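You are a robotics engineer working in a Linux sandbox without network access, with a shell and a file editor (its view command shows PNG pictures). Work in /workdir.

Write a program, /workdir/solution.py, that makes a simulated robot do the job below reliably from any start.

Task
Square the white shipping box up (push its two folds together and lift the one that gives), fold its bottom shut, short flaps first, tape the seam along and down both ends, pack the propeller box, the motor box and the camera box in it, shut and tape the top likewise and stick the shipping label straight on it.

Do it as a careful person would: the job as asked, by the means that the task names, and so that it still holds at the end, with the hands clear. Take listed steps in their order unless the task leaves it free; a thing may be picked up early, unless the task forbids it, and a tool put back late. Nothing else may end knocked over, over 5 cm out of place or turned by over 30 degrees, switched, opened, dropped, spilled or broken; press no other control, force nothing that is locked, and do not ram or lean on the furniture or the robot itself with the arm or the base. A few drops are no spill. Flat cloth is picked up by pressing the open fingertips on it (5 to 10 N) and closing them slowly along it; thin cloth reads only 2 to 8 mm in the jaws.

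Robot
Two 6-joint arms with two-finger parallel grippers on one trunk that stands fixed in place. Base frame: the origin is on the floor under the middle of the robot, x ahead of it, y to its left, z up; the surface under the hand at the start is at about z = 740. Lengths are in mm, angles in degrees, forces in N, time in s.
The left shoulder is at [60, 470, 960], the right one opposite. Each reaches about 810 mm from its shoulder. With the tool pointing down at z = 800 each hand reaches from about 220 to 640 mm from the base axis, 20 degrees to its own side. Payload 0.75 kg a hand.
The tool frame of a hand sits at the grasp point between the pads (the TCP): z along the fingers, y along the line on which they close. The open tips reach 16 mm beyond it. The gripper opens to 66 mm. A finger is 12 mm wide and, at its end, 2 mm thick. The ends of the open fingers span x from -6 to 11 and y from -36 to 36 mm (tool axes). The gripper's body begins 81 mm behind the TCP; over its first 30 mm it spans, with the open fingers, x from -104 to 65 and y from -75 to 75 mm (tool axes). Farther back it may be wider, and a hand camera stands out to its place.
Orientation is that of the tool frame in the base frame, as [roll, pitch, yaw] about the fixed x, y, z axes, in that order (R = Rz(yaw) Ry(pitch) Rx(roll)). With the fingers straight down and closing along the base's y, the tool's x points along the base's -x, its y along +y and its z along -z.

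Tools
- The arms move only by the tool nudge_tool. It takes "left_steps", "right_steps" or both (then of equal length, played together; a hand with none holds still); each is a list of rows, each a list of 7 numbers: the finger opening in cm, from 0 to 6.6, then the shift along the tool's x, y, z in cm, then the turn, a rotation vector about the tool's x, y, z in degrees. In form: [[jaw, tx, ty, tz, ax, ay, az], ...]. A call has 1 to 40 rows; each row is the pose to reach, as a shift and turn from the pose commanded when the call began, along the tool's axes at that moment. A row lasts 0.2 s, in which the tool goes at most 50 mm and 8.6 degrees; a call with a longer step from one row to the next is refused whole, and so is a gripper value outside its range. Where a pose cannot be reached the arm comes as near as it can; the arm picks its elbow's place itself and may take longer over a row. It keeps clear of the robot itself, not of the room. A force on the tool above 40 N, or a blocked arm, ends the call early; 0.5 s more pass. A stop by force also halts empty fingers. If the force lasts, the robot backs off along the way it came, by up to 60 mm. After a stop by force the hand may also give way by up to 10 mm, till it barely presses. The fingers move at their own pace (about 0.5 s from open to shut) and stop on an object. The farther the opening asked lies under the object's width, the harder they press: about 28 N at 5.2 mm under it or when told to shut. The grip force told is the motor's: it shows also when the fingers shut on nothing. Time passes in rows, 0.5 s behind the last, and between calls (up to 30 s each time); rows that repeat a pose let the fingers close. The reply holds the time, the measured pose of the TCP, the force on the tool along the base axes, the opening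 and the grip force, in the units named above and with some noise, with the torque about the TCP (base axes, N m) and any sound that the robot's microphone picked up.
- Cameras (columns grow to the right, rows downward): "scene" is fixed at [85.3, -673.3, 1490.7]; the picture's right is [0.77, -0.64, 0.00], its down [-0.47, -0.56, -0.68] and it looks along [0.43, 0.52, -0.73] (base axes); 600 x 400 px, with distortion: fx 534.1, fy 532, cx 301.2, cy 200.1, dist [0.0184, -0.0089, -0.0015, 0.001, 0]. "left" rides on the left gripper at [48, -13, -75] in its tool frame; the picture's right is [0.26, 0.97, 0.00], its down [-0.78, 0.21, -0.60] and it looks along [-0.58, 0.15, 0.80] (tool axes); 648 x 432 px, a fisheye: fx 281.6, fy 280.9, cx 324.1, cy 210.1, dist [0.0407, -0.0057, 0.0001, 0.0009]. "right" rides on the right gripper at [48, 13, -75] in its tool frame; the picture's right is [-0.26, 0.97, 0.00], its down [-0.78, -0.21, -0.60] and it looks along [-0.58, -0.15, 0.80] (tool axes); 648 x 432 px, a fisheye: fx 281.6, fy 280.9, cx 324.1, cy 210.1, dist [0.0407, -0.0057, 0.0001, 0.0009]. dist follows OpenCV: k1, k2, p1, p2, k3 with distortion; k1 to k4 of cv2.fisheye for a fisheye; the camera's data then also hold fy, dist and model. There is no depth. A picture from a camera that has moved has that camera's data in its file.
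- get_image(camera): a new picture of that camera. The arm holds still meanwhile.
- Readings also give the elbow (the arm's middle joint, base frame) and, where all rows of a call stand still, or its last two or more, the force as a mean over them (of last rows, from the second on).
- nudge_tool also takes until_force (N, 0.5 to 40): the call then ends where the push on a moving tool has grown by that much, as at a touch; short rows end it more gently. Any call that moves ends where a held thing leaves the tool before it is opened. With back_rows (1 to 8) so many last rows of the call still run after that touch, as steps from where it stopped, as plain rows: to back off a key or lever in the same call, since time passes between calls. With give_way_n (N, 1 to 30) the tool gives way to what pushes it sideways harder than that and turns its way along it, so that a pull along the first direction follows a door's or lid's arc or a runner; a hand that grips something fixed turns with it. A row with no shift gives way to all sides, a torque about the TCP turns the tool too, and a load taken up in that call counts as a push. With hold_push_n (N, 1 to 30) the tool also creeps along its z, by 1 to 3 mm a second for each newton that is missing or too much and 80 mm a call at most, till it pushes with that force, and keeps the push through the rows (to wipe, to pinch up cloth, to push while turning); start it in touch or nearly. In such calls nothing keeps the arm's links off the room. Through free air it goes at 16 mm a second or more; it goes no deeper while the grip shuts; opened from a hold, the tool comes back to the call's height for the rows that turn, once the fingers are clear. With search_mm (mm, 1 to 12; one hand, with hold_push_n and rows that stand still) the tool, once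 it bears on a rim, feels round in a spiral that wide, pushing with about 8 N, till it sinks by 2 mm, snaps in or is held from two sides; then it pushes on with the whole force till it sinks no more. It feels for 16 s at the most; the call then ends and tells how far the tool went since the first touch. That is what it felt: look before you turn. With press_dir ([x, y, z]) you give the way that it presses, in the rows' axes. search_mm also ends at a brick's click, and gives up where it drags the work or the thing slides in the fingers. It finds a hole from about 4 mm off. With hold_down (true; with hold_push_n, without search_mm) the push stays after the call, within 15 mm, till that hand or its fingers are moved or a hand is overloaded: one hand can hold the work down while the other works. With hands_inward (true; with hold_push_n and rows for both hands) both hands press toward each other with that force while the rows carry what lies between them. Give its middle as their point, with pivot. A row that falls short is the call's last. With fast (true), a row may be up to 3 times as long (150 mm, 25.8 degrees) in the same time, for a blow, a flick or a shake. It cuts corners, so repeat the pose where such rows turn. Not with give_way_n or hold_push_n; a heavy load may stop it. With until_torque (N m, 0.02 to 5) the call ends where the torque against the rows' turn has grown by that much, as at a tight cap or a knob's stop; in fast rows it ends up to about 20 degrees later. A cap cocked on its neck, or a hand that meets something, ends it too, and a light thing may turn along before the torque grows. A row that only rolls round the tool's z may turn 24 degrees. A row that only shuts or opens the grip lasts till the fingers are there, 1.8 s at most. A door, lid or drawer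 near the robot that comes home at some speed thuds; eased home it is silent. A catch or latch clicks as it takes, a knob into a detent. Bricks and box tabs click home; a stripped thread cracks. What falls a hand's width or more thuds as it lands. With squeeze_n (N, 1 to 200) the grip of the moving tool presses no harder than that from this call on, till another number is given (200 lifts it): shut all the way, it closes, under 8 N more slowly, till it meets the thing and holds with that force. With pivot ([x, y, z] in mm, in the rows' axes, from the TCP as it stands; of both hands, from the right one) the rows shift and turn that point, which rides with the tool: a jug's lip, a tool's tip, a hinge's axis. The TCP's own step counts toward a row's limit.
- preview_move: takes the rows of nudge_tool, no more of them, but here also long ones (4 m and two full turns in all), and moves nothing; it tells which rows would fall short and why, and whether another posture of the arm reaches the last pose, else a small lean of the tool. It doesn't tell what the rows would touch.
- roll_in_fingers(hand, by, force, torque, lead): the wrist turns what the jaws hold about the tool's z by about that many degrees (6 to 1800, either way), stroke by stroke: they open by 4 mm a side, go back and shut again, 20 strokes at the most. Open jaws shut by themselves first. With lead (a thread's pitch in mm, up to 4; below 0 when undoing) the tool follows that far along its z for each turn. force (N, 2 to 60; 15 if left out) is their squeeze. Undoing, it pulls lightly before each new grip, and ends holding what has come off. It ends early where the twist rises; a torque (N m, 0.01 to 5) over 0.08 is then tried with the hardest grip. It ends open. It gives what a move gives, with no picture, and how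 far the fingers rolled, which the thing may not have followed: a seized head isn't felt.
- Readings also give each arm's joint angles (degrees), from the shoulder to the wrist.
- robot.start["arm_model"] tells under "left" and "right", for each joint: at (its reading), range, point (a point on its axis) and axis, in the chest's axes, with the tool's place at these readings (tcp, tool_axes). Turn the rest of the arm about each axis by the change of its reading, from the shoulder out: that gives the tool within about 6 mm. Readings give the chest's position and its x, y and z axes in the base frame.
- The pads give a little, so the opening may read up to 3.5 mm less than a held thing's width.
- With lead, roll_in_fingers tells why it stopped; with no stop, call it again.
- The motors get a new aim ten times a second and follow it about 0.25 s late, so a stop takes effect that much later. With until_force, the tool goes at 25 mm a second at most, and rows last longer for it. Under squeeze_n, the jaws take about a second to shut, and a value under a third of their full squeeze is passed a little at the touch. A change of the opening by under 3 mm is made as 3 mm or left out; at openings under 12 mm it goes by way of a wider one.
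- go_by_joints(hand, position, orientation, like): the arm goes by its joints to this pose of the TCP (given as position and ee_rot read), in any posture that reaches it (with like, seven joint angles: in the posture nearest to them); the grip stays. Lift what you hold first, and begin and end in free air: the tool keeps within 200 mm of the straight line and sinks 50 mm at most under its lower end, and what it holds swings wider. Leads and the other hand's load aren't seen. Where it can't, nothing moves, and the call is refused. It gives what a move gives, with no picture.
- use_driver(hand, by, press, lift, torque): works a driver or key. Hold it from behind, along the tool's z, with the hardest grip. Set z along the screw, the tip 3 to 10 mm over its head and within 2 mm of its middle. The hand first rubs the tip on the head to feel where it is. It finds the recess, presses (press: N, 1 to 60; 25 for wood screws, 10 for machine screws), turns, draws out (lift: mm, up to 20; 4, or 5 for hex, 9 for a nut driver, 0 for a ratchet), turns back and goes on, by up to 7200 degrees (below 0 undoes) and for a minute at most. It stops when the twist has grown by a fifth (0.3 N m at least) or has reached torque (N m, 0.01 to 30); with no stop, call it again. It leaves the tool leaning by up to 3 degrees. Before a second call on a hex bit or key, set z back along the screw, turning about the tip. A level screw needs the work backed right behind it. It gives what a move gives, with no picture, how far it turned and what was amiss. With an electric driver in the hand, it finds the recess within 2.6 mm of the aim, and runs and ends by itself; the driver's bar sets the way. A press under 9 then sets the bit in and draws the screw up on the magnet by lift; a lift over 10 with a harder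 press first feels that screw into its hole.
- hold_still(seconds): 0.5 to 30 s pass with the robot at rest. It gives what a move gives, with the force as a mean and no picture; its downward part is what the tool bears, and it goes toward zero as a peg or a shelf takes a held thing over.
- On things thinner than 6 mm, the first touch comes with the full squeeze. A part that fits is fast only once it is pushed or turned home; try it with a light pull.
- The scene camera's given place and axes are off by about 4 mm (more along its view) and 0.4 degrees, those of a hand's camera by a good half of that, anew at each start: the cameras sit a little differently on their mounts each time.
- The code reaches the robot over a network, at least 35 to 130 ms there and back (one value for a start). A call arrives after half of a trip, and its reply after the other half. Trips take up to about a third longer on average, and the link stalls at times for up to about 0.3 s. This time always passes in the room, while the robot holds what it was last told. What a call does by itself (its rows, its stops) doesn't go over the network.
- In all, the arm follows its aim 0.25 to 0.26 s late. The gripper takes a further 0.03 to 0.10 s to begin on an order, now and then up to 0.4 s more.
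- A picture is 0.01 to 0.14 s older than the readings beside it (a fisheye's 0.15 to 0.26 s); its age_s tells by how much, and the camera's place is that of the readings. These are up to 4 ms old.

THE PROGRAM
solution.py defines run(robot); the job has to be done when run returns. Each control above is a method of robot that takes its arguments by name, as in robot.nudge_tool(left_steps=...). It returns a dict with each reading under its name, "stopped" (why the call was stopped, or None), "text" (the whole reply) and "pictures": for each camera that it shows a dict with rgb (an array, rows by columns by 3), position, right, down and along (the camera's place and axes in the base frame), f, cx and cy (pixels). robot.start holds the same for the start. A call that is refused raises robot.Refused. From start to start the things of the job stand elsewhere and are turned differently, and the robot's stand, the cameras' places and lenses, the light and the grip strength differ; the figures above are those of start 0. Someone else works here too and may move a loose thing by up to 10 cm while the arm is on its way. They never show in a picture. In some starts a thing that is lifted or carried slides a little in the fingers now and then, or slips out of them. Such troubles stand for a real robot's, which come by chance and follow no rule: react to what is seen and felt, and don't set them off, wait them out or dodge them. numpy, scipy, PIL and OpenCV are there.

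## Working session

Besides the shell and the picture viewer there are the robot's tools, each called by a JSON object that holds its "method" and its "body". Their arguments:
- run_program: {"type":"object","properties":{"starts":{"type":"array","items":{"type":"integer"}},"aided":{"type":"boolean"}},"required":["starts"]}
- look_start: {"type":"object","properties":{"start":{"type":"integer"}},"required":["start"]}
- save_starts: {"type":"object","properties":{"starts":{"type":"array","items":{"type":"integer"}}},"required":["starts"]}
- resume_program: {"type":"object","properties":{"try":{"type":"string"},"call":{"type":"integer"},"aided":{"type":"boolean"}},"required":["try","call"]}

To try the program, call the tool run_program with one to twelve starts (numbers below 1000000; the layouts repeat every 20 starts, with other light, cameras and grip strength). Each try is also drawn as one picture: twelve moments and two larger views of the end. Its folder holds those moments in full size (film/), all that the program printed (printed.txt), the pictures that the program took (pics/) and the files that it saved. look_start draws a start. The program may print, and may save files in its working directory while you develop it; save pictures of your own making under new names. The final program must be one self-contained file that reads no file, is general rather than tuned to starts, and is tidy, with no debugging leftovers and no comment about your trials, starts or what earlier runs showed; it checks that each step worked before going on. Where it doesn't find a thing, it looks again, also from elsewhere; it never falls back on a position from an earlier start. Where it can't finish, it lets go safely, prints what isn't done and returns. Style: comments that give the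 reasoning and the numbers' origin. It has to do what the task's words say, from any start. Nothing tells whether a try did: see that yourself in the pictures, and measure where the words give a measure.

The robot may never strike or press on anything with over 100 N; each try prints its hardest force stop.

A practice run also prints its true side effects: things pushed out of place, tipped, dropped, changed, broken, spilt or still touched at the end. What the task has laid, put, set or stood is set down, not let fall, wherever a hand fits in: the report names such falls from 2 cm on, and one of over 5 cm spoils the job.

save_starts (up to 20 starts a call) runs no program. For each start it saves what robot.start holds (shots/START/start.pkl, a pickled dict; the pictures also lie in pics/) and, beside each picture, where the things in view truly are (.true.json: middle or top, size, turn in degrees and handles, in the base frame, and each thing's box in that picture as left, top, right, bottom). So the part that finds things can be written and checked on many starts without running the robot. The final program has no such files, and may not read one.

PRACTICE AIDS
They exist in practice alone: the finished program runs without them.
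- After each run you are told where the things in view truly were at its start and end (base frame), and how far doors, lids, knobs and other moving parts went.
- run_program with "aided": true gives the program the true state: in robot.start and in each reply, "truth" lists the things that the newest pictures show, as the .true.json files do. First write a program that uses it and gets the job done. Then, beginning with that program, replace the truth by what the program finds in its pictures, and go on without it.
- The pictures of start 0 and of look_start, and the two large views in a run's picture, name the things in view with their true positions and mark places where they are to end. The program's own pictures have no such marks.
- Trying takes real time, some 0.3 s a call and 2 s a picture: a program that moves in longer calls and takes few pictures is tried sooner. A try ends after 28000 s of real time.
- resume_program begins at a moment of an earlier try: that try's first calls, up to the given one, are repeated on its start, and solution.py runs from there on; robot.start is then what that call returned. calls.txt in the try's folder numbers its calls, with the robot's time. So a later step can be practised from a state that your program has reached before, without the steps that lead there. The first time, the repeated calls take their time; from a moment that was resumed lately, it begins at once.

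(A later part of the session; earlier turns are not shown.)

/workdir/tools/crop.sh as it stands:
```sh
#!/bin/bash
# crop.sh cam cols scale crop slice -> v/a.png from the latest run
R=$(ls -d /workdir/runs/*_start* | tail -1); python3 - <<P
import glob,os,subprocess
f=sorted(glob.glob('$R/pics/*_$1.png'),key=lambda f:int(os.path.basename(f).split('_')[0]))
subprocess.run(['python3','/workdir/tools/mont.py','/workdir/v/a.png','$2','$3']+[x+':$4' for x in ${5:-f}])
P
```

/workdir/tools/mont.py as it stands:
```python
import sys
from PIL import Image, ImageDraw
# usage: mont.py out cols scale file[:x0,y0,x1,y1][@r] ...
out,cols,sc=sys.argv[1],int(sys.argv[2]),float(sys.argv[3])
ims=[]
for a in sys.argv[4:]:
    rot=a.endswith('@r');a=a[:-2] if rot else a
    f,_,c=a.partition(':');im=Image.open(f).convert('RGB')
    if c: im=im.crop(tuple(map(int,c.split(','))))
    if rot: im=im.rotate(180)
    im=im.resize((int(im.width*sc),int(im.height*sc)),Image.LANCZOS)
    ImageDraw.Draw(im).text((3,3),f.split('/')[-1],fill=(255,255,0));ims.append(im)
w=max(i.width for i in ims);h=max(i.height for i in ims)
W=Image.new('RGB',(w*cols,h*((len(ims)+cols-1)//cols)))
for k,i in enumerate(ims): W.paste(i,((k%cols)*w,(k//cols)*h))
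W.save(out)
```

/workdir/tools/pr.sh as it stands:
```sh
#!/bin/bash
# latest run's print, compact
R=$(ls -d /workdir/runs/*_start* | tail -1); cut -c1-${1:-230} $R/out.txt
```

{"method": "resume_program", "body": {"try": "052_start10", "call": 464, "aided": true}}

```text
start 10: the program ran to its end; ended at 911 s after 50 calls; force stops 0; side effects: parcel back top is still touched; parcel gun is still touched; picture: runs/056_start10/film.png
truly, at the start (base frame, mm): white shipping box middle [383.0, -180.0, 742.0], turned -90.0 degrees; propeller box middle [393.0, 55.0, 755.0], turned -88.0 degrees; white shipping box inside top [338.0, -180.0, 818.0], turned -90.0 degrees; motor box middle [300.0, 5.0, 760.0], turned -86.0 degrees; camera box middle [284.0, 125.0, 757.0], turned -41.0 degrees; shipping label middle [515.0, 85.0, 815.0], turned -90.0 degrees; white shipping box back wall middle [383.0, -330.0, 751.0], turned to 178.0 degrees (shut 90.0, open 0.0); white shipping box back bottom flap middle [294.0, -330.0, 751.0], turned to 0.0 degrees (shut 90.0, open 0.0); white shipping box back top flap middle [472.0, -330.0, 751.0], turned to 0.0 degrees (shut 90.0, open 0.0); white shipping box left wall middle [383.0, -145.0, 748.0], turned to 2.0 degrees (shut 90.0, open 0.0); white shipping box front bottom flap middle [294.0, -180.0, 742.0], turned to 0.0 degrees (shut 90.0, open 0.0); white shipping box front top flap middle [472.0, -180.0, 742.0], turned to 0.0 degrees (shut 90.0, open 0.0); white shipping box left bottom flap middle [298.0, -145.0, 748.0], turned to 0.0 degrees (shut 90.0, open 0.0); white shipping box left top flap middle [468.0, -145.0, 748.0], turned to 0.0 degrees (shut 90.0, open 0.0); blue tape gun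 middle [419.0, -566.0, 769.0], turned 10.0 degrees; label feeder middle [541.0, 85.0, 777.0], turned -90.0 degrees
truly, at the end (base frame, mm): white shipping box middle [279.0, -78.0, 793.0], turned 136.0 degrees; shipping label middle [515.0, 85.0, 815.0], turned -90.0 degrees; white shipping box back top flap middle [359.0, 6.0, 843.0], turned to 90.3 degrees (shut 90.0, open 0.0); white shipping box back wall middle [385.0, 34.0, 792.0], turned to 90.4 degrees (shut 90.0, open 0.0); blue tape gun middle [236.0, 70.0, 1099.0], turned -41.0 degrees; white shipping box left top flap middle [385.0, -73.0, 839.0], turned to 90.0 degrees (shut 90.0, open 0.0); white shipping box front top flap middle [306.0, -50.0, 843.0], turned to 90.2 degrees (shut 90.0, open 0.0); white shipping box right top flap middle [279.0, 29.0, 839.0], turned to 90.0 degrees (shut 90.0, open 0.0); white shipping box left wall middle [413.0, -99.0, 792.0], turned to 89.6 degrees (shut 90.0, open 0.0); white shipping box right wall middle [251.0, 55.0, 792.0], turned to 89.6 degrees (shut 90.0, open 0.0); white shipping box right bottom flap middle [279.0, 29.0, 745.0], turned to 89.7 degrees (shut 90.0, open 0.0); label feeder middle [541.0, 85.0, 777.0], turned -90.0 degrees; green clip-in battery middle [380.0, 447.0, 754.0], turned -90.0 degrees
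truly, parts that move: white shipping box back wall turns from 90 (shut) to 0 (open) degrees: 178 at the start, 90.3 to 178 on the way, 90.4 at the end; white shipping box back bottom flap turns from 90 (shut) to 0 (open) degrees: 0 at the start, 0 to 0 on the way, 0 at the end; white shipping box back top flap turns from 90 (shut) to 0 (open) degrees: 0 at the start, 0 to 90.3 on the way, 90.3 at the end; white shipping box left wall turns from 90 (shut) to 0 (open) degrees: 2 at the start, 2 to 89.6 on the way, 89.6 at the end; white shipping box front bottom flap turns from 90 (shut) to 0 (open) degrees: 0 at the start, 0 to 0 on the way, 0 at the end; white shipping box front top flap turns from 90 (shut) to 0 (open) degrees: 0 at the start, 0 to 90.3 on the way, 90.2 at the end; white shipping box left bottom flap turns from 90 (shut) to 0 (open) degrees: 0 at the start, 0 to 0 on the way, 0 at the end; white shipping box left top flap turns from 90 (shut) to 0 (open) degrees: 0 at the start, 0 to 90.2 on the way, 90 at the end
```

```bash
cd /workdir && tools/pr.sh 150 | sed 's/box \[.*//; s/box None.*//' ; tools/crop.sh scene 4 1.6 220,200,400,380 "f[-4:]"
```

```text
call 468 STOP  ['heard: rip, rip, rip, rip, rip, rip']
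469 (90, 13) F [-11.  -16.4  -2. ] 
471  grip [-2.2 91.3 13.6] roller [-1.3 88.7 16.1] turn [-0.   0.1  1.1] 
call 472 STOP  ['heard: rip']
472 (104, 13) F [-12.5 -18.8  -0.7] 
474  grip [ -2.  105.   13.9] roller [ -0.8 103.4  14.9] turn [-0.1  0.3  0.7] 
475 (112, 12) F [-12.9 -18.1   0.9] 
477  grip [ -3.2 115.7  13.4] roller [ -2.3 115.5  14.9] turn [-0.1  0.3  0.6] 
478 (120, 9) F [-14.6 -19.4  -4.6] room:23(b29)
480  grip [ -5.7 129.1  -1.4] roller [ -3.7 128.3  -1.4] turn [-0.1  0.4 -0. ] 
481 (126, 3) F [-14.6 -21.1  -5.3] room:20(b29)
483  grip [ -5.2 129.5  -6.8] roller [ -2.3 129.6  -7.4] turn [-0.1  0.7 -0.3] 
484 (127, -3) F [-15.2 -20.4  -3.6] room:18(b29)
486  grip [ -2.8 130.9  -9.5] roller [ -0.7 131.  -11.4] turn [-0.1  0.6 -0.5] 
487 (124, -8) F [15.3 26.  -5.6] room:21(b29)
489  grip [ -1.4 125.2 -13.5] roller [  1.3 128.5 -17.4] turn [-0.1  0.7 -1.8] 
call 490 STOP  ['heard: rip']
490 (124, -28) F [ 1.8  7.4 -0.2] room:12(b30)
492  grip [ -1.9 125.1 -32. ] roller [  1.  128.5 -36.4] turn [-0.1  0.7 -1.8] 
call 493 STOP  ['heard: rip, snap, rip']
493 (124, -53) F [-2.4  1.8 -0.7] room:1(b30)
495  grip [ -1.2 123.9 -56.7] roller [  1.5 129.4 -61.9] turn [-0.1  0.7 -2.4] 
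MARK 495 down
496 (134, -53) F [-14.4 -21.3  -2.1] room:-7(b30)
498  grip [ -1.3 134.4 -53.2] roller [  1.1 139.1 -58.9] turn [-0.1  0.7 -2.5] 
499 (134, -43) F [17.8 23.7 -7.7] room:1(b30)
501  grip [ -0.8 137.5 -38.7] roller [  3.2 142.8 -43.9] turn [-0.2  1.2 -2.4] 
502 (134, -20) F [13.7 18.8 -6.7] room:10(b29)
504  grip [ -2.5 136.7 -18.5] roller [ -0.4 141.7 -24. ] turn [-0.1  0.6 -2.6] 
505 (134, 30) F [16.9 21.4 -3. ] 
507  grip [ -1.1 136.   30.4] roller [  3.  142.3  25.2] turn [-0.2  1.1 -2.7] 
call 508 STOP  ['heard: snap']
508 (134, 70) F [14.8 16.9 -0.1] 
510  grip [ -0.7 133.3  70.9] roller [  2.5 140.9  67.6] turn [-0.1  0.8 -2.8] 
511 (134, 110) F [14.8 15.5  2.2] 
513  grip [ -0.8 135.  111.7] roller [  1.5 144.1 110.2] turn [-0.1  0.4 -3. ] 
```

```bash
cd /workdir
cat tools/tab.py tools/common.py; python3 tools/tab.py | cut -c1-250; cat src/e13.py src/e15.py src/e17.py src/e24.py | cut -c1-330
```

```text
import json,pickle
for s in range(20):
    T={}
    for c in ['scene','left','right']:
        for x in json.load(open(f'shots/{s}/pics/000_{c}.true.json'))['things']:
            T[x['name']]=x
    d=pickle.load(open(f'shots/{s}/start.pkl','rb'))
    print('---',s,d['left_position'],d['right_position'],'scene',d['pictures']['scene']['position'],d['pictures']['scene']['along'])
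    for n,x in T.items():
        if 'moves' in x: continue
        print('   ',n,x.get('centre',x.get('top')),x['size'],x['yaw'],x.get('tilt'),x.get('foot_top_z'),x.get('handles',''))
import sys,json,pickle,glob,itertools,os
exec(open('/workdir/src/geo.py').read())
np.set_printoptions(suppress=True,linewidth=200,precision=2)
def loadpic(f):
    c=json.load(open(f.replace('.png','.json')));c['rgb']=cv2.imread(f)[:,:,::-1].copy();return c
def loadlog(run):
    L=pickle.load(open(run+'/log.pkl','rb'))
    fs=[f for f in sorted(glob.glob(run+'/pics/*.png'),key=lambda f:int(os.path.basename(f).split('_')[0])) if not os.path.basename(f).startswith('000')]
    P=[e for e in L if e['kind']=='pic']
    assert len(P)==len(fs),(len(P),len(fs))
    for e,f in zip(P,fs): e['file']=f
    return L,P
def ortho(c,T,x0,x1,y0,y1,z,s=1.0):
    xs=np.arange(x1,x0,-1/s);ys=np.arange(y1,y0,-1/s);gx,gy=np.meshgrid(xs,ys,indexing='ij')
    p=project(c,T,np.column_stack([gx.ravel(),gy.ravel(),np.full(gx.size,z)])).astype(np.float32)
    return cv2.remap(c['rgb'],p[:,0].reshape(gx.shape),p[:,1].reshape(gx.shape),cv2.INTER_CUBIC)
def save(f,im): cv2.imwrite('/workdir/v/'+f,im[:,:,::-1])
def grid(ims,cols):
    h=max(i.shape[0] for i in ims);w=max(i.shape[1] for i in ims)
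    W=np.zeros((h*((len(ims)+cols-1)//cols),w*cols,3),np.uint8)
    for k,i in enumerate(ims): W[k//cols*h:k//cols*h+i.shape[0],k%cols*w:k%cols*w+i.shape[1]]=i
    return W
--- 0 [331.6, 124.4, 1038.4] [335.5, -249.7, 1073.4] scene [  85.3 -673.3 1490.7] [ 0.4344  0.5238 -0.7328]
    white shipping box [444.0, -165.0, 742.0] [220.0, 101.0, 4.0] -98.0 0 [740.0, 743.0] 
    propeller box [374.0, 52.0, 755.0] [140.0, 44.0, 30.0] -94.0 0 [740.0, 770.0] 
    white shipping box inside [400.0, -158.0, 818.0] [208.0, 138.0] -98.0 None None 
    motor box [264.0, 161.0, 760.0] [52.0, 52.0, 40.0] 46.0 0 [740.0, 780.0] 
    camera box [236.0, -9.0, 757.0] [70.0, 48.0, 34.0] -100.0 0 [740.0, 774.0] 
    shipping label [492.0, 113.0, 815.0] [76.0, 114.0, 0.0] -78.0 0 [814.0, 816.0] 
    label feeder [518.0, 119.0, 777.0] [120.0, 118.0, 75.0] -78.0 0 [740.0, 815.0] 
--- 1 [331.2, 125.9, 1042.5] [352.4, -225.7, 1073.9] scene [ 149.4 -714.2 1585.5] [ 0.3074  0.5203 -0.7967]
    white shipping box [346.0, -149.0, 742.0] [220.0, 101.0, 4.0] -60.0 0 [740.0, 743.0] 
    propeller box [339.0, 127.0, 755.0] [140.0, 44.0, 30.0] -83.0 0 [740.0, 770.0] 
    white shipping box inside [307.0, -171.0, 818.0] [208.0, 138.0] -60.0 None None 
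    motor box [257.0, 23.0, 760.0] [52.0, 52.0, 40.0] 11.0 0 [740.0, 780.0] 
    camera box [233.0, 169.0, 757.0] [70.0, 48.0, 34.0] -111.0 0 [740.0, 774.0] 
    shipping label [504.0, 105.0, 815.0] [76.0, 114.0, 0.0] -96.0 0 [814.0, 816.0] 
    label feeder [530.0, 102.0, 777.0] [120.0, 118.0, 75.0] -96.0 0 [740.0, 815.0] 
    blue tape gun [388.0, -489.0, 769.0] [307.0, 125.0, 58.0] 13.0 0 [740.0, 798.0] [[301.0, -527.0, 769.0]]
--- 2 [374.7, 185.5, 1013.1] [404.6, -196.9, 984.3] scene [  -2.1  -22.  1705.1] [ 0.3326 -0.0359 -0.9424]
    white shipping box [327.0, -126.0, 742.0] [220.0, 101.0, 4.0] -94.0 0 [740.0, 743.0] 
    propeller box [381.0, 82.0, 755.0] [140.0, 44.0, 30.0] -83.0 0 [740.0, 770.0] 
    white shipping box inside [283.0, -123.0, 818.0] [208.0, 138.0] -94.0 None None 
    motor box [258.0, 96.0, 760.0] [52.0, 52.0, 40.0] -87.0 0 [740.0, 780.0] 
    camera box [317.0, 213.0, 757.0] [70.0, 48.0, 34.0] -154.0 0 [740.0, 774.0] 
    shipping label [489.0, 138.0, 815.0] [76.0, 114.0, 0.0] -85.0 0 [814.0, 816.0] 
    leaflet [611.0, -175.0, 873.0] [420.0, 193.0, 265.0] -95.0 0 [740.0, 1005.0] 
    label feeder [515.0, 140.0, 777.0] [120.0, 118.0, 75.0] -85.0 0 [740.0, 815.0] 
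--- 3 [325.7, 138.5, 1044.2] [405.0, -197.5, 994.8] scene [ 135.2  692.4 1340.3] [ 0.2703 -0.7474 -0.6069]
    white shipping box [305.0, -140.0, 742.0] [220.0, 101.0, 4.0] -87.0 0 [740.0, 743.0] 
    propeller box [365.0, 80.0, 755.0] [140.0, 44.0, 30.0] -74.0 0 [740.0, 770.0] 
    white shipping box inside [261.0, -143.0, 818.0] [208.0, 138.0] -87.0 None None 
    motor box [236.0, 114.0, 760.0] [52.0, 52.0, 40.0] 98.0 0 [740.0, 780.0] 
    camera box [264.0, 275.0, 757.0] [70.0, 48.0, 34.0] 118.0 0 [740.0, 774.0] 
    shipping label [487.0, 36.0, 815.0] [76.0, 114.0, 0.0] -115.0 0 [814.0, 816.0] 
    label feeder [511.0, 25.0, 777.0] [120.0, 118.0, 75.0] -115.0 0 [740.0, 815.0] 
    leaflet [723.0, -142.0, 873.0] [420.0, 193.0, 265.0] -87.0 0 [740.0, 1005.0] 
--- 4 [352.3, 36.4, 989.1] [403.3, -333.4, 995.9] scene [  141.1 -1079.3  1642.9] [ 0.2631  0.6883 -0.676 ]
    white shipping box [436.0, -221.0, 742.0] [220.0, 101.0, 4.0] -79.0 0 [740.0, 743.0] 
    propeller box [444.0, -9.0, 755.0] [140.0, 44.0, 30.0] -91.0 0 [740.0, 770.0] 
    white shipping box inside [392.0, -229.0, 818.0] [208.0, 138.0] -79.0 None None 
    motor box [323.0, -36.0, 760.0] [52.0, 52.0, 40.0] -28.0 0 [740.0, 780.0] 
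    camera box [382.0, 144.0, 757.0] [70.0, 48.0, 34.0] -2.0 0 [740.0, 774.0] 
    shipping label [527.0, 34.0, 815.0] [76.0, 114.0, 0.0] -80.0 0 [814.0, 816.0] 
    label feeder [553.0, 38.0, 777.0] [120.0, 118.0, 75.0] -80.0 0 [740.0, 815.0] 
--- 5 [338.6, 286.9, 1063.5] [354.4, -18.5, 1026.8] scene [-276.3  516.7 1377.2] [ 0.6491 -0.5325 -0.5432]
    white shipping box [354.0, -49.0, 742.0] [220.0, 101.0, 4.0] -104.0 0 [740.0, 743.0] 
    propeller box [299.0, 381.0, 755.0] [140.0, 44.0, 30.0] 26.0 0 [740.0, 770.0] 
    white shipping box inside [311.0, -38.0, 818.0] [208.0, 138.0] -104.0 None None 
    motor box [392.0, 268.0, 760.0] [52.0, 52.0, 40.0] -111.0 0 [740.0, 780.0] 
    camera box [293.0, 171.0, 757.0] [70.0, 48.0, 34.0] -177.0 0 [740.0, 774.0] 
    shipping label [509.0, 235.0, 815.0] [76.0, 114.0, 0.0] -55.0 0 [814.0, 816.0] 
    label feeder [530.0, 250.0, 777.0] [120.0, 118.0, 75.0] -55.0 0 [740.0, 815.0] 
    leaflet [640.0, -97.0, 873.0] [420.0, 193.0, 265.0] -77.0 0 [740.0, 1005.0] 
--- 6 [343.9, 85.7, 1005.0] [439.3, -328.8, 1046.6] scene [ -81.1  332.4 1473.6] [ 0.4349 -0.5572 -0.7074]
    white shipping box [333.0, -180.0, 742.0] [220.0, 101.0, 4.0] -90.0 0 [740.0, 743.0] 
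    propeller box [343.0, 55.0, 755.0] [140.0, 44.0, 30.0] -88.0 0 [740.0, 770.0] 
    white shipping box inside [288.0, -180.0, 818.0] [208.0, 138.0] -90.0 None None 
    motor box [505.0, -34.0, 760.0] [52.0, 52.0, 40.0] -49.0 0 [740.0, 780.0] 
    camera box [242.0, 68.0, 757.0] [70.0, 48.0, 34.0] -156.0 0 [740.0, 774.0] 
    shipping label [465.0, 85.0, 815.0] [76.0, 114.0, 0.0] -90.0 0 [814.0, 816.0] 
    label feeder [491.0, 85.0, 777.0] [120.0, 118.0, 75.0] -90.0 0 [740.0, 815.0] 
    blue tape gun [369.0, -566.0, 769.0] [307.0, 125.0, 58.0] 10.0 0 [740.0, 798.0] [[280.0, -599.0, 769.0]]
    leaflet [724.0, -245.0, 873.0] [420.0, 193.0, 265.0] -90.0 0 [740.0, 1005.0] 
--- 7 [326.3, 137.5, 1002.9] [263.3, -121.3, 1073.9] scene [ 332.6  664.4 1339.5] [ 0.1289 -0.7959 -0.5916]
    white shipping box [454.0, -161.0, 742.0] [220.0, 101.0, 4.0] -95.0 0 [740.0, 743.0] 
    propeller box [427.0, 211.0, 755.0] [140.0, 44.0, 30.0] 77.0 0 [740.0, 770.0] 
    white shipping box inside [410.0, -158.0, 818.0] [208.0, 138.0] -95.0 None None 
    motor box [344.0, 76.0, 760.0] [52.0, 52.0, 40.0] 71.0 0 [740.0, 780.0] 
    camera box [475.0, 31.0, 757.0] [70.0, 48.0, 34.0] 91.0 0 [740.0, 774.0] 
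    shipping label [573.0, 65.0, 815.0] [76.0, 114.0, 0.0] -77.0 0 [814.0, 816.0] 
    label feeder [599.0, 71.0, 777.0] [120.0, 118.0, 75.0] -77.0 0 [740.0, 815.0] 
    green clip-in battery [430.0, 447.0, 754.0] [30.0, 70.0, 28.0] -90.0 0 [740.0, 768.0] 
    nose camera [331.0, 480.0, 750.0] [24.0, 33.0, 21.0] -90.0 0 [740.0, 761.0] 
--- 8 [338.7, 100.9, 983.8] [369.9, -195.4, 980.2] scene [-133.5 -861.4 2182. ] [ 0.3772  0.4474 -0.8109]
    propeller box [348.0, 80.0, 755.0] [140.0, 44.0, 30.0] 86.0 0 [740.0, 770.0] 
    motor box [265.0, -60.0, 760.0] [52.0, 52.0, 40.0] -88.0 0 [740.0, 780.0] 
    camera box [428.0, 229.0, 757.0] [70.0, 48.0, 34.0] 127.0 0 [740.0, 774.0] 
    shipping label [558.0, 184.0, 815.0] [76.0, 114.0, 0.0] -55.0 0 [814.0, 816.0] 
    label feeder [580.0, 199.0, 777.0] [120.0, 118.0, 75.0] -55.0 0 [740.0, 815.0] 
    blue tape gun [417.0, -511.0, 769.0] [307.0, 125.0, 58.0] 21.0 0 [740.0, 798.0] [[336.0, -562.0, 769.0]]
    leaflet [772.0, -201.0, 873.0] [420.0, 193.0, 265.0] -94.0 0 [740.0, 1005.0] 
--- 9 [343.4, 85.3, 1011.4] [322.8, -145.1, 1036.6] scene [-106.8  850.3 2098.2] [ 0.292  -0.5674 -0.7699]
    white shipping box [366.0, -142.0, 742.0] [220.0, 101.0, 4.0] -84.0 0 [740.0, 743.0] 
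    propeller box [367.0, 82.0, 755.0] [140.0, 44.0, 30.0] 20.0 0 [740.0, 770.0] 
    white shipping box inside [321.0, -147.0, 818.0] [208.0, 138.0] -84.0 None None 
    motor box [561.0, 10.0, 760.0] [52.0, 52.0, 40.0] -155.0 0 [740.0, 780.0] 
    camera box [345.0, 231.0, 757.0] [70.0, 48.0, 34.0] 178.0 0 [740.0, 774.0] 
    shipping label [559.0, 162.0, 815.0] [76.0, 114.0, 0.0] -102.0 0 [814.0, 816.0] 
    label feeder [584.0, 156.0, 777.0] [120.0, 118.0, 75.0] -102.0 0 [740.0, 815.0] 
--- 10 [280.1, 75.9, 1063.0] [379.1, -263.1, 988.8] scene [-112.8  498.5 1820.9] [ 0.3759 -0.5183 -0.7681]
    white shipping box [383.0, -180.0, 742.0] [220.0, 101.0, 4.0] -90.0 0 [740.0, 743.0] 
    propeller box [393.0, 55.0, 755.0] [140.0, 44.0, 30.0] -88.0 0 [740.0, 770.0] 
    white shipping box inside [338.0, -180.0, 818.0] [208.0, 138.0] -90.0 None None 
    motor box [300.0, 5.0, 760.0] [52.0, 52.0, 40.0] -86.0 0 [740.0, 780.0] 
    camera box [284.0, 125.0, 757.0] [70.0, 48.0, 34.0] -41.0 0 [740.0, 774.0] 
    shipping label [515.0, 85.0, 815.0] [76.0, 114.0, 0.0] -90.0 0 [814.0, 816.0] 
    blue tape gun [419.0, -566.0, 769.0] [307.0, 125.0, 58.0] 10.0 0 [740.0, 798.0] [[330.0, -599.0, 769.0]]
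    label feeder [541.0, 85.0, 777.0] [120.0, 118.0, 75.0] -90.0 0 [740.0, 815.0] 
--- 11 [373.4, 189.4, 1002.8] [343.7, -86.2, 1007.6] scene [  81.3  415.6 1585.6] [ 0.3396 -0.4987 -0.7975]
    white shipping box [384.0, -74.0, 742.0] [220.0, 101.0, 4.0] -92.0 0 [740.0, 743.0] 
    propeller box [470.0, 111.0, 755.0] [140.0, 44.0, 30.0] -1.0 0 [740.0, 770.0] 
    white shipping box inside [340.0, -72.0, 818.0] [208.0, 138.0] -92.0 None None 
    motor box [461.0, 289.0, 760.0] [52.0, 52.0, 40.0] -112.0 0 [740.0, 780.0] 
    camera box [367.0, 239.0, 757.0] [70.0, 48.0, 34.0] 75.0 0 [740.0, 774.0] 
    shipping label [556.0, 244.0, 815.0] [76.0, 114.0, 0.0] -102.0 0 [814.0, 816.0] 
    label feeder [582.0, 239.0, 777.0] [120.0, 118.0, 75.0] -102.0 0 [740.0, 815.0] 
    green clip-in battery [430.0, 547.0, 754.0] [30.0, 70.0, 28.0] -90.0 0 [740.0, 768.0] 
--- 12 [336.8, 110.1, 1042.4] [350.6, -227.9, 1057.0] scene [ 268.  -731.7 1560.9] [ 0.1912  0.5745 -0.7958]
    white shipping box [426.0, -163.0, 742.0] [220.0, 101.0, 4.0] -102.0 0 [740.0, 743.0] 
    propeller box [340.0, 55.0, 755.0] [140.0, 44.0, 30.0] -86.0 0 [740.0, 770.0] 
    white shipping box inside [382.0, -153.0, 818.0] [208.0, 138.0] -102.0 None None 
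    motor box [247.0, -7.0, 760.0] [52.0, 52.0, 40.0] 165.0 0 [740.0, 780.0] 
    camera box [247.0, 118.0, 757.0] [70.0, 48.0, 34.0] -103.0 0 [740.0, 774.0] 
    shipping label [432.0, 171.0, 815.0] [76.0, 114.0, 0.0] -105.0 0 [814.0, 816.0] 
    label feeder [458.0, 164.0, 777.0] [120.0, 118.0, 75.0] -105.0 0 [740.0, 815.0] 
--- 13 [280.9, 72.5, 1052.2] [392.0, -251.2, 994.1] scene [ 292.8 -819.  1415.5] [ 0.1795  0.6925 -0.6988]
    white shipping box [433.0, -180.0, 742.0] [220.0, 101.0, 4.0] -90.0 0 [740.0, 743.0] 
    propeller box [443.0, 55.0, 755.0] [140.0, 44.0, 30.0] -88.0 0 [740.0, 770.0] 
    white shipping box inside [388.0, -180.0, 818.0] [208.0, 138.0] -90.0 None None 
    motor box [368.0, 25.0, 760.0] [52.0, 52.0, 40.0] -44.0 0 [740.0, 780.0] 
    camera box [364.0, 189.0, 757.0] [70.0, 48.0, 34.0] 174.0 0 [740.0, 774.0] 
    shipping label [565.0, 85.0, 815.0] [76.0, 114.0, 0.0] -90.0 0 [814.0, 816.0] 
--- 14 [334.6, 116.2, 1016.5] [392.5, -143.3, 975.2] scene [-355.7  904.2 1946.4] [ 0.4619 -0.5827 -0.6686]
    propeller box [443.0, 187.0, 755.0] [140.0, 44.0, 30.0] -87.0 0 [740.0, 770.0] 
    white shipping box inside [388.0, -123.0, 818.0] [208.0, 138.0] -109.0 None None 
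    motor box [370.0, 142.0, 760.0] [52.0, 52.0, 40.0] -103.0 0 [740.0, 780.0] 
    camera box [352.0, 235.0, 757.0] [70.0, 48.0, 34.0] -54.0 0 [740.0, 774.0] 
    shipping label [584.0, 156.0, 815.0] [76.0, 114.0, 0.0] -101.0 0 [814.0, 816.0] 
    label feeder [609.0, 151.0, 777.0] [120.0, 118.0, 75.0] -101.0 0 [740.0, 815.0] 
    leaflet [759.0, -183.0, 873.0] [420.0, 193.0, 265.0] -91.0 0 [740.0, 1005.0] 
    blue tape gun [481.0, -514.0, 769.0] [307.0, 125.0, 58.0] -4.0 0 [740.0, 798.0] [[387.0, -524.0, 769.0]]
--- 15 [270.1, 106.8, 1073.8] [371.0, -193.4, 1018.6] scene [ 165.6 -611.6 1581.2] [ 0.2758  0.4961 -0.8233]
    white shipping box [363.0, -177.0, 742.0] [220.0, 101.0, 4.0] -84.0 0 [740.0, 743.0] 
    propeller box [348.0, 50.0, 755.0] [140.0, 44.0, 30.0] -148.0 0 [740.0, 770.0] 
    white shipping box inside [318.0, -181.0, 818.0] [208.0, 138.0] -84.0 None None 
    motor box [378.0, 251.0, 760.0] [52.0, 52.0, 40.0] 81.0 0 [740.0, 780.0] 
    camera box [276.0, 218.0, 757.0] [70.0, 48.0, 34.0] 157.0 0 [740.0, 774.0] 
    shipping label [519.0, 150.0, 815.0] [76.0, 114.0, 0.0] -69.0 0 [814.0, 816.0] 
--- 16 [328.0, 134.3, 1061.8] [371.2, -192.8, 1015.0] scene [ 144.9 -865.8 1433.5] [ 0.1972  0.7405 -0.6425]
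    white shipping box [268.0, -135.0, 742.0] [220.0, 101.0, 4.0] -85.0 0 [740.0, 743.0] 
    propeller box [319.0, 203.0, 755.0] [140.0, 44.0, 30.0] 20.0 0 [740.0, 770.0] 
    white shipping box inside [224.0, -139.0, 818.0] [208.0, 138.0] -85.0 None None 
    motor box [366.0, 47.0, 760.0] [52.0, 52.0, 40.0] -63.0 0 [740.0, 780.0] 
    camera box [246.0, 84.0, 757.0] [70.0, 48.0, 34.0] -117.0 0 [740.0, 774.0] 
    shipping label [539.0, 61.0, 815.0] [76.0, 114.0, 0.0] -104.0 0 [814.0, 816.0] 
--- 17 [377.2, 179.9, 973.9] [385.0, -163.2, 972.1] scene [  49.5  586.9 1868.5] [ 0.2732 -0.5025 -0.8202]
    white shipping box [424.0, -123.0, 742.0] [220.0, 101.0, 4.0] -94.0 0 [740.0, 743.0] 
    propeller box [468.0, 99.0, 755.0] [140.0, 44.0, 30.0] -77.0 0 [740.0, 770.0] 
    white shipping box inside [379.0, -120.0, 818.0] [208.0, 138.0] -94.0 None None 
    motor box [343.0, 87.0, 760.0] [52.0, 52.0, 40.0] 97.0 0 [740.0, 780.0] 
    camera box [447.0, 239.0, 757.0] [70.0, 48.0, 34.0] 53.0 0 [740.0, 774.0] 
    shipping label [559.0, 136.0, 815.0] [76.0, 114.0, 0.0] -85.0 0 [814.0, 816.0] 
    label feeder [585.0, 138.0, 777.0] [120.0, 118.0, 75.0] -85.0 0 [740.0, 815.0] 
    green clip-in battery [430.0, 497.0, 754.0] [30.0, 70.0, 28.0] -90.0 0 [740.0, 768.0] 
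--- 18 [351.3, 44.6, 1009.0] [400.2, -291.1, 1032.6] scene [-206.1  831.5 2039.8] [ 0.3237 -0.6037 -0.7286]
    white shipping box [329.0, -228.0, 742.0] [220.0, 101.0, 4.0] -108.0 0 [740.0, 743.0] 
    propeller box [343.0, -44.0, 755.0] [140.0, 44.0, 30.0] 21.0 0 [740.0, 770.0] 
    white shipping box inside [287.0, -214.0, 818.0] [208.0, 138.0] -108.0 None None 
    motor box [221.0, -29.0, 760.0] [52.0, 52.0, 40.0] 99.0 0 [740.0, 780.0] 
    camera box [371.0, 141.0, 757.0] [70.0, 48.0, 34.0] 17.0 0 [740.0, 774.0] 
    shipping label [495.0, 66.0, 815.0] [76.0, 114.0, 0.0] -55.0 0 [814.0, 816.0] 
    label feeder [516.0, 81.0, 777.0] [120.0, 118.0, 75.0] -55.0 0 [740.0, 815.0] 
    leaflet [666.0, -277.0, 873.0] [420.0, 193.0, 265.0] -104.0 0 [740.0, 1005.0] 
--- 19 [346.4, 72.5, 1016.9] [421.8, -296.2, 974.3] scene [-115.7  233.9 1384.7] [ 0.6379 -0.446  -0.6278]
    white shipping box [488.0, -228.0, 742.0] [220.0, 101.0, 4.0] -82.0 0 [740.0, 743.0] 
    propeller box [526.0, 59.0, 755.0] [140.0, 44.0, 30.0] 62.0 0 [740.0, 770.0] 
    white shipping box inside [444.0, -234.0, 818.0] [208.0, 138.0] -82.0 None None 
    motor box [366.0, -2.0, 760.0] [52.0, 52.0, 40.0] -138.0 0 [740.0, 780.0] 
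    camera box [384.0, 172.0, 757.0] [70.0, 48.0, 34.0] 84.0 0 [740.0, 774.0] 
    shipping label [635.0, 107.0, 815.0] [76.0, 114.0, 0.0] -82.0 0 [814.0, 816.0] 
    blue tape gun [529.0, -589.0, 769.0] [307.0, 125.0, 58.0] 28.0 0 [740.0, 798.0] [[455.0, -648.0, 769.0]]
    label feeder [661.0, 111.0, 777.0] [120.0, 118.0, 75.0] -82.0 0 [740.0, 815.0] 
def run(robot):
    b = Dev(robot, state=('022_start10', 33)); b.right.jaw = 66
    sn = lambda t: 11*np.sin(np.radians(t))
    L = lambda y, dz, t: tipx([383, y, 740+dz], lean(-90, t), Y, 9)
    Rr = lambda y, z, t=28: tipx([383, y, z], lean(90, t), -Y, -2)
    yl = -70; yr = -440
    b.travel('right', Rr(yr-14, 790)); b.travel('left', L(yl+24, 45, 17))
    b.move(left=L(yl+22, 5, 17), right=Rr(yr-12, 750), step=10); b.settle('left', 'right', tolerance=1.5, tries=2)
    b.move(left=[L(yl+22, -1, 17), L(yl+10.5, -1, 17)], right=[Rr(yr-12, 744), Rr(yr, 744)], step=3, keep_trim=True)
    P = {'left': -16*Y, 'right': 16*Y}
    b.move(left=[L(yl+10.5, -1, 17)]*3, right=[Rr(yr, 744)]*3, keep_trim=True, push=P); b.say('left'); b.say('right')
    def arc(th):
        r = np.interp(th, [0, 30, 60], [150, 148, 140]); a = np.radians(th)
        return Rr(yl-220 - r*np.cos(a) - 3.5*np.sin(a), 744 + r*np.sin(a))
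    def left(th):
        t = np.interp(th, [20, 70], [17, 45]); return L(yl+11*np.cos(np.radians(t)) + 3*np.sin(np.radians(th)), -1, t)
    def sweep(a, c, **kw):
        th = np.linspace(a, c, int(abs(c-a)/4)+2)[1:]; b.move(left=[left(max(t, top)) for t in th], right=[arc(t) for t in th], keep_trim=True, **kw)
    top = 0
    sweep(0, 10, push=P); b.box('10'); sweep(10, 40); b.box('40'); sweep(40, 80); b.box('80'); top = 80
    sweep(80, 10); b.box('rest'); sweep(10, 80); b.box('80'); b.robot.hold_still(seconds=30); b.robot.hold_still(seconds=30); b.box('80'); sweep(80, 10); b.box('rest'); b.robot.hold_still(seconds=30); b.box('rest')
    sweep(10, 92); b.box('92'); sweep(92, 10); b.box('rest'); sweep(10, 104); b.box('104'); b.say('left'); b.say('right'); sweep(104, 10); b.box('rest'); b.mark()
    b.save()
def run(robot):
    b = Dev(robot, state=('025_start10', 64))
    b.move(left=shifted(b.left.goal, [0, 60, 80]), right=shifted(b.right.goal, [0, -20, 120])); b.things['box'] = [block([383, -241, 790], 0, [250, 345, 100])]
    b.travel('left', view('left', [300, 200, 980], [380, -200, 860]))
    def low(p, t, jaw=66, depth=35):   # lower pad point 'depth' from its tip at p
        R = axes_zx(lean(0, t), -Y); s = np.sign(R[2, 1]); return pose(np.asarray(p, float) - R @ [3.5, -s*jaw/2, 16-depth], R)
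    y = -241
    edge = lambda be, xf=508.5, y=-241, h=91: vec(xf, y, 740) + ry(be) @ [-251, 0, h]
    b.travel('right', low(edge(0)+[-40, 0, 24], 45, depth=28)); b.move(right=[low(edge(0)+[-8, 0, -8], 45, depth=28)], step=6); b.box('under', 'left')
    b.move(right=[low(edge(be), 45+be/3, depth=28) for be in range(0, 26, 3)], step=6); b.box('scooped', 'left')
    G = lambda be, xf=508.5, y=-241, dz=0: shifted(low(edge(be, xf, y, 93), 90-be, 0, 28), dz*Z)
    b.right.jaw = 0; b.move(right=G(32), step=25, wait=3); b.say('right'); b.box('pinched', 'left')
    b.move(right=G(32, dz=25), step=8); b.box('air', 'left')
    b.move(right=[G(32+58*s, 508.5-203*s, -241+161*s, 25) for s in np.linspace(0, 1, 8)[1:]], step=12); b.box('up', 'left')
    b.move(right=G(90, 305.5, -80, -1), step=5); b.box('down', 'left')
    b.grip(right=40); b.move(right=shifted(b.right.goal, [0, 0, 60])); b.box('free', 'left'); standing(b, 'left'); b.mark(); b.save()
def run(robot):
    b = Dev(robot, state=('029_start10', 109))
    F, th = frame(b)
    def P(side, th, z=962):
        d = rz(th) @ -Y; n = side * rz(90) @ d
        return F @ pose(side*110*Y + 1.75*n + z*Z, axes_zx(-Z, -d))
    def sweep(a, c, z=974):
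        T = np.linspace(a, c, int(abs(c-a)/5)+2)[1:]; b.move(left=[P(1, t, z) for t in T], right=[P(-1, t, z) for t in T])
    b.move(left=P(1, th), right=P(-1, th), step=12); b.grip(0, 0); b.move(left=P(1, th, 974), right=P(-1, th, 974), step=6)
    F = pose([350, -85, 0])
    sweep(th, 135); b.box('top'); sweep(135, 90); b.move(left=P(1, 90), right=P(-1, 90), step=4); b.grip(50, 50); b.box('free')
    b.move(left=P(1, 90, 1030), right=P(-1, 90, 1030)); F, th = frame(b); b.mark('square'); b.grip(0, 0)
    def S(side, a, r=45, off=5.5):
        a_ = np.radians(a); t = np.interp(a, [0, 90, 140], [32, 15, 12])
        p = vec(0, side*(110 - r*np.sin(a_) + off*np.cos(a_)), 912 + r*np.cos(a_) + off*np.sin(a_))
        return F @ tipx(p, lean(-90*side, t), -X)
    b.move(left=[shifted(S(1, 0), [0, 10, 50]), shifted(S(1, 0), [0, 10, 0])], right=[shifted(S(-1, 0), [0, -10, 50]), shifted(S(-1, 0), [0, -10, 0])])
    a0 = 0
    for top in (90, 125, 140):
        A = np.arange(a0, top+1, 5); b.move(left=[S(1, a) for a in A], right=[S(-1, a) for a in A]); b.box(top)
        print('clear', b.clearance('left', b.left.q, None, ['box']))
        a0 = top-60; A = np.arange(top, a0-1, -10); b.move(left=[S(1, a) for a in A], right=[S(-1, a) for a in A]); b.box('rest')
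    b.move(left=shifted(b.left.goal, [0, 20, 90]), right=shifted(b.right.goal, [0, -20, 90])); F, th = frame(b); b.mark('short'); b.save()
def run(robot):
    b = Dev(robot, state=('030_start10', 121)); F, th = frame(b); boxblocks(b, F, 991); b.things['gun'] = [block([421, -575, 769], 7, [307, 125, 58])]
    def P(s, F, z): return F @ pose([0, s*111.75, z], axes_zx(-Z, -X))
    b.move(**both(P, F, 1030)); b.move(**both(P, F, 962), step=12); b.grip(0, 0); b.move(**both(P, F, 977), step=6)
    F2 = pose([335, -75, 0], rz(50)); L = [blend(F, F2, s) for s in np.linspace(0, 1, 14)[1:]]
    b.move(left=[P(1, f, 977) for f in L], right=[P(-1, f, 977) for f in L]); b.move(**both(P, F2, 962), step=5); b.grip(50, 50); b.move(**both(P, F2, 1030))
    F, th = frame(b) if not DRY else (F2, 0); boxblocks(b, F, 991); b.mark('turned')
    crease_short(b, F, 916.5, 38); b.mark('short')
    F, th = frame(b) if not DRY else (F2, 0); fold_long(b, F, 916.5); b.mark('long'); b.save()
    F, th = frame(b) if not DRY else (F2, 0); boxblocks(b, F, 972)
    H = grasp(-44, 4, 35); fetch_gun(b, H); b.mark('gun'); hold_flaps(b, F, 916.5); boxblocks(b, F, 921)
    F, th = frame(b) if not DRY else (F2, 0)
    b.travel('right', F @ gunpose([0, -145, 865], 90, 20) @ H, step=25, turn=5); b.settle('right'); inhand(b, H); b.mark('near'); b.save()
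```

```bash
cd /workdir && cat tools/an2.py | cut -c1-240 | head -70; python3 tools/mont.py v/a.png 5 0.55 $(for s in $(seq 0 19); do echo shots/$s/pics/000_right.png; done)
```

```text
exec(open('/workdir/tools/common.py').read())
def classes(rgb):
    l=np.log(cv2.GaussianBlur(rgb,(0,0),0.7).astype(np.float32)+4)
    rg=l[...,0]-l[...,1];bg=l[...,2]-l[...,1];v=l.mean(2)
    C={}
    C['mat']=(rg<-0.2)&(bg<0.02)&(bg>-0.5)&(v>3.2)
    C['white']=(abs(rg)<0.2)&(abs(bg)<0.25)&(v>4.6)
    C['yellow']=(bg<-0.7)&(rg<0.35)&(rg>-0.15)
    C['red']=(rg>0.6)&(bg>-0.35)
    C['blue']=(bg>0.3)&(rg<-0.5)
    return C
def cuboid(x):
    s=np.array(x['size'])/2
    return np.array(list(itertools.product([-1,1],repeat=3)))*s@rz(x['yaw']).T+x['centre']
def sil(P,eye):
    # silhouette of a convex solid: hull in a perspective plane
    c=P.mean(0);R=axes_zx(c-eye,[0.3,0.9,0.1]);q=(P-eye)@R;uv=(q[:,:2]/q[:,2:]*1000).astype(np.float32)
    idx=cv2.convexHull(uv,returnPoints=False).ravel();return P[idx]
def flat(x):
    # u along the folds' distance (local x), w along the box axis
    T=pose(x['centre'],rz(x['yaw']));z=750.5-742
    o=[(-110,-50,4),(-107,-50,4),(-107,-125.5,4),(-107,-125.5,0),(107,-125.5,0)]
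    segs=[((-107,-125.5,1),(35,-125.5,1)),((45,-125.5,z),(255,-125.5,z)),((257,-122,z),(257,-55,z)),((260,-48,z),(260,48,z)),((257,55,z),(257,122,z)),((255,125.5,z),(45,125.5,z)),((35,125.5,1),(-107,125.5,1)),((-107,122,3),(-107,55,3)),((-1
    return [apply(T,s) for s in segs],apply(T,[75,0,0])
def samples(tr,eye):
    S=[]
    for n,cl in (('propeller box','yellow'),('motor box','red'),('camera box','blue')):
        P=cuboid(tr[n]);H=sil(P,eye)
        for a,b in zip(H,np.roll(H,-1,0)):
            k=max(int(np.linalg.norm(a-b)/6),1)
            for t in (np.arange(k)+.5)/k: S.append((a+t*(b-a),unit(b-a),P.mean(0),cl))
    segs,c=flat(tr['white shipping box'])
    for a,b in segs:
        k=max(int(np.linalg.norm(a-b)/8),1)
        for t in (np.arange(k)+.5)/k: S.append((a+t*(b-a),unit(b-a),c,'white'))
    return [np.array([s[i] for s in S]) for i in range(4)]
def fit(c,T,tr,dbg=None):
    C={k:v.astype(np.float32) for k,v in classes(c['rgb']).items()};im=c['rgb'].astype(np.float32)
    for R in (40,30,16,8,4,3):
        P,D,O,K=samples(tr,T[:3,3])
        p=project(c,T,P);t=project(c,T,P+D)-p;n=np.column_stack([t[:,1],-t[:,0]]);n/=np.linalg.norm(n,axis=1,keepdims=True)
        n*=np.sign(((p-project(c,T,P+0.05*(O-P)))*n).sum(1))[:,None]
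        d=np.arange(-R-4,R+4.1,0.5);g=(p[:,None]+n[:,None]*d[None,:,None]).astype(np.float32)
        rm=lambda a:cv2.remap(a,g[...,0],g[...,1],cv2.INTER_LINEAR)
        I=np.zeros(g.shape[:2]);
        for k in set(K): I[K==k]=rm(C[k])[K==k]
        M=rm(C['mat']);V=rm(im)
        sc=(I[:,:-16]+I[:,3:-13])*(M[:,16:]+M[:,13:-3])/4
        gr=np.linalg.norm(V[:,9:-7]-V[:,7:-9],axis=2);sc=(sc>0.6)*gr*np.exp(-(d[8:-8]/R)**2*0.5)
        j=np.clip(sc.argmax(1),1,sc.shape[1]-2);r=np.arange(len(j));ok=sc.max(1)>5
        a,b,e=gr[r,j-1],gr[r,j],gr[r,j+1];sub=np.clip(0.5*(a-e)/np.minimum(a-2*b+e,-1e-3),-1,1)
        tg=p+n*(d[8:-8][j]+0.5*sub)[:,None]
        if ok.sum()<20: return None
        f=lambda v:((project(c,T@pose(v[:3],rotv(v[3:])),P[ok])-tg[ok])*n[ok]).sum(1)
        s=least_squares(lambda v:np.r_[f(v),v[:3]*(0.3 if R>10 else 0.01)],np.zeros(6),loss='cauchy',f_scale=R/4)
        res=f(s.x);T=T@pose(s.x[:3],rotv(s.x[3:]))
    if dbg is not None:
        v=cv2.resize(c['rgb'],None,fx=2,fy=2)
        for q,o in zip(project(c,T,P),ok):cv2.circle(v,tuple(((q+.25)*2).astype(int).tolist()),1,(255,0,255) if o else (0,255,255),-1)
        dbg.append(v)
    sd=np.sqrt(np.diag(np.linalg.inv(s.jac.T@s.jac)))
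    return T,np.median(abs(res)),ok.sum(),sd
if __name__=='__main__':
  for run in sys.argv[1:]:
    L,PP=loadlog(run);tr={}
    for e in PP:
        for x in e['truth']:tr[x['name']]=x
    out=[];dbg=[]
    for e in PP:
        if e['cam']=='scene':continue
```

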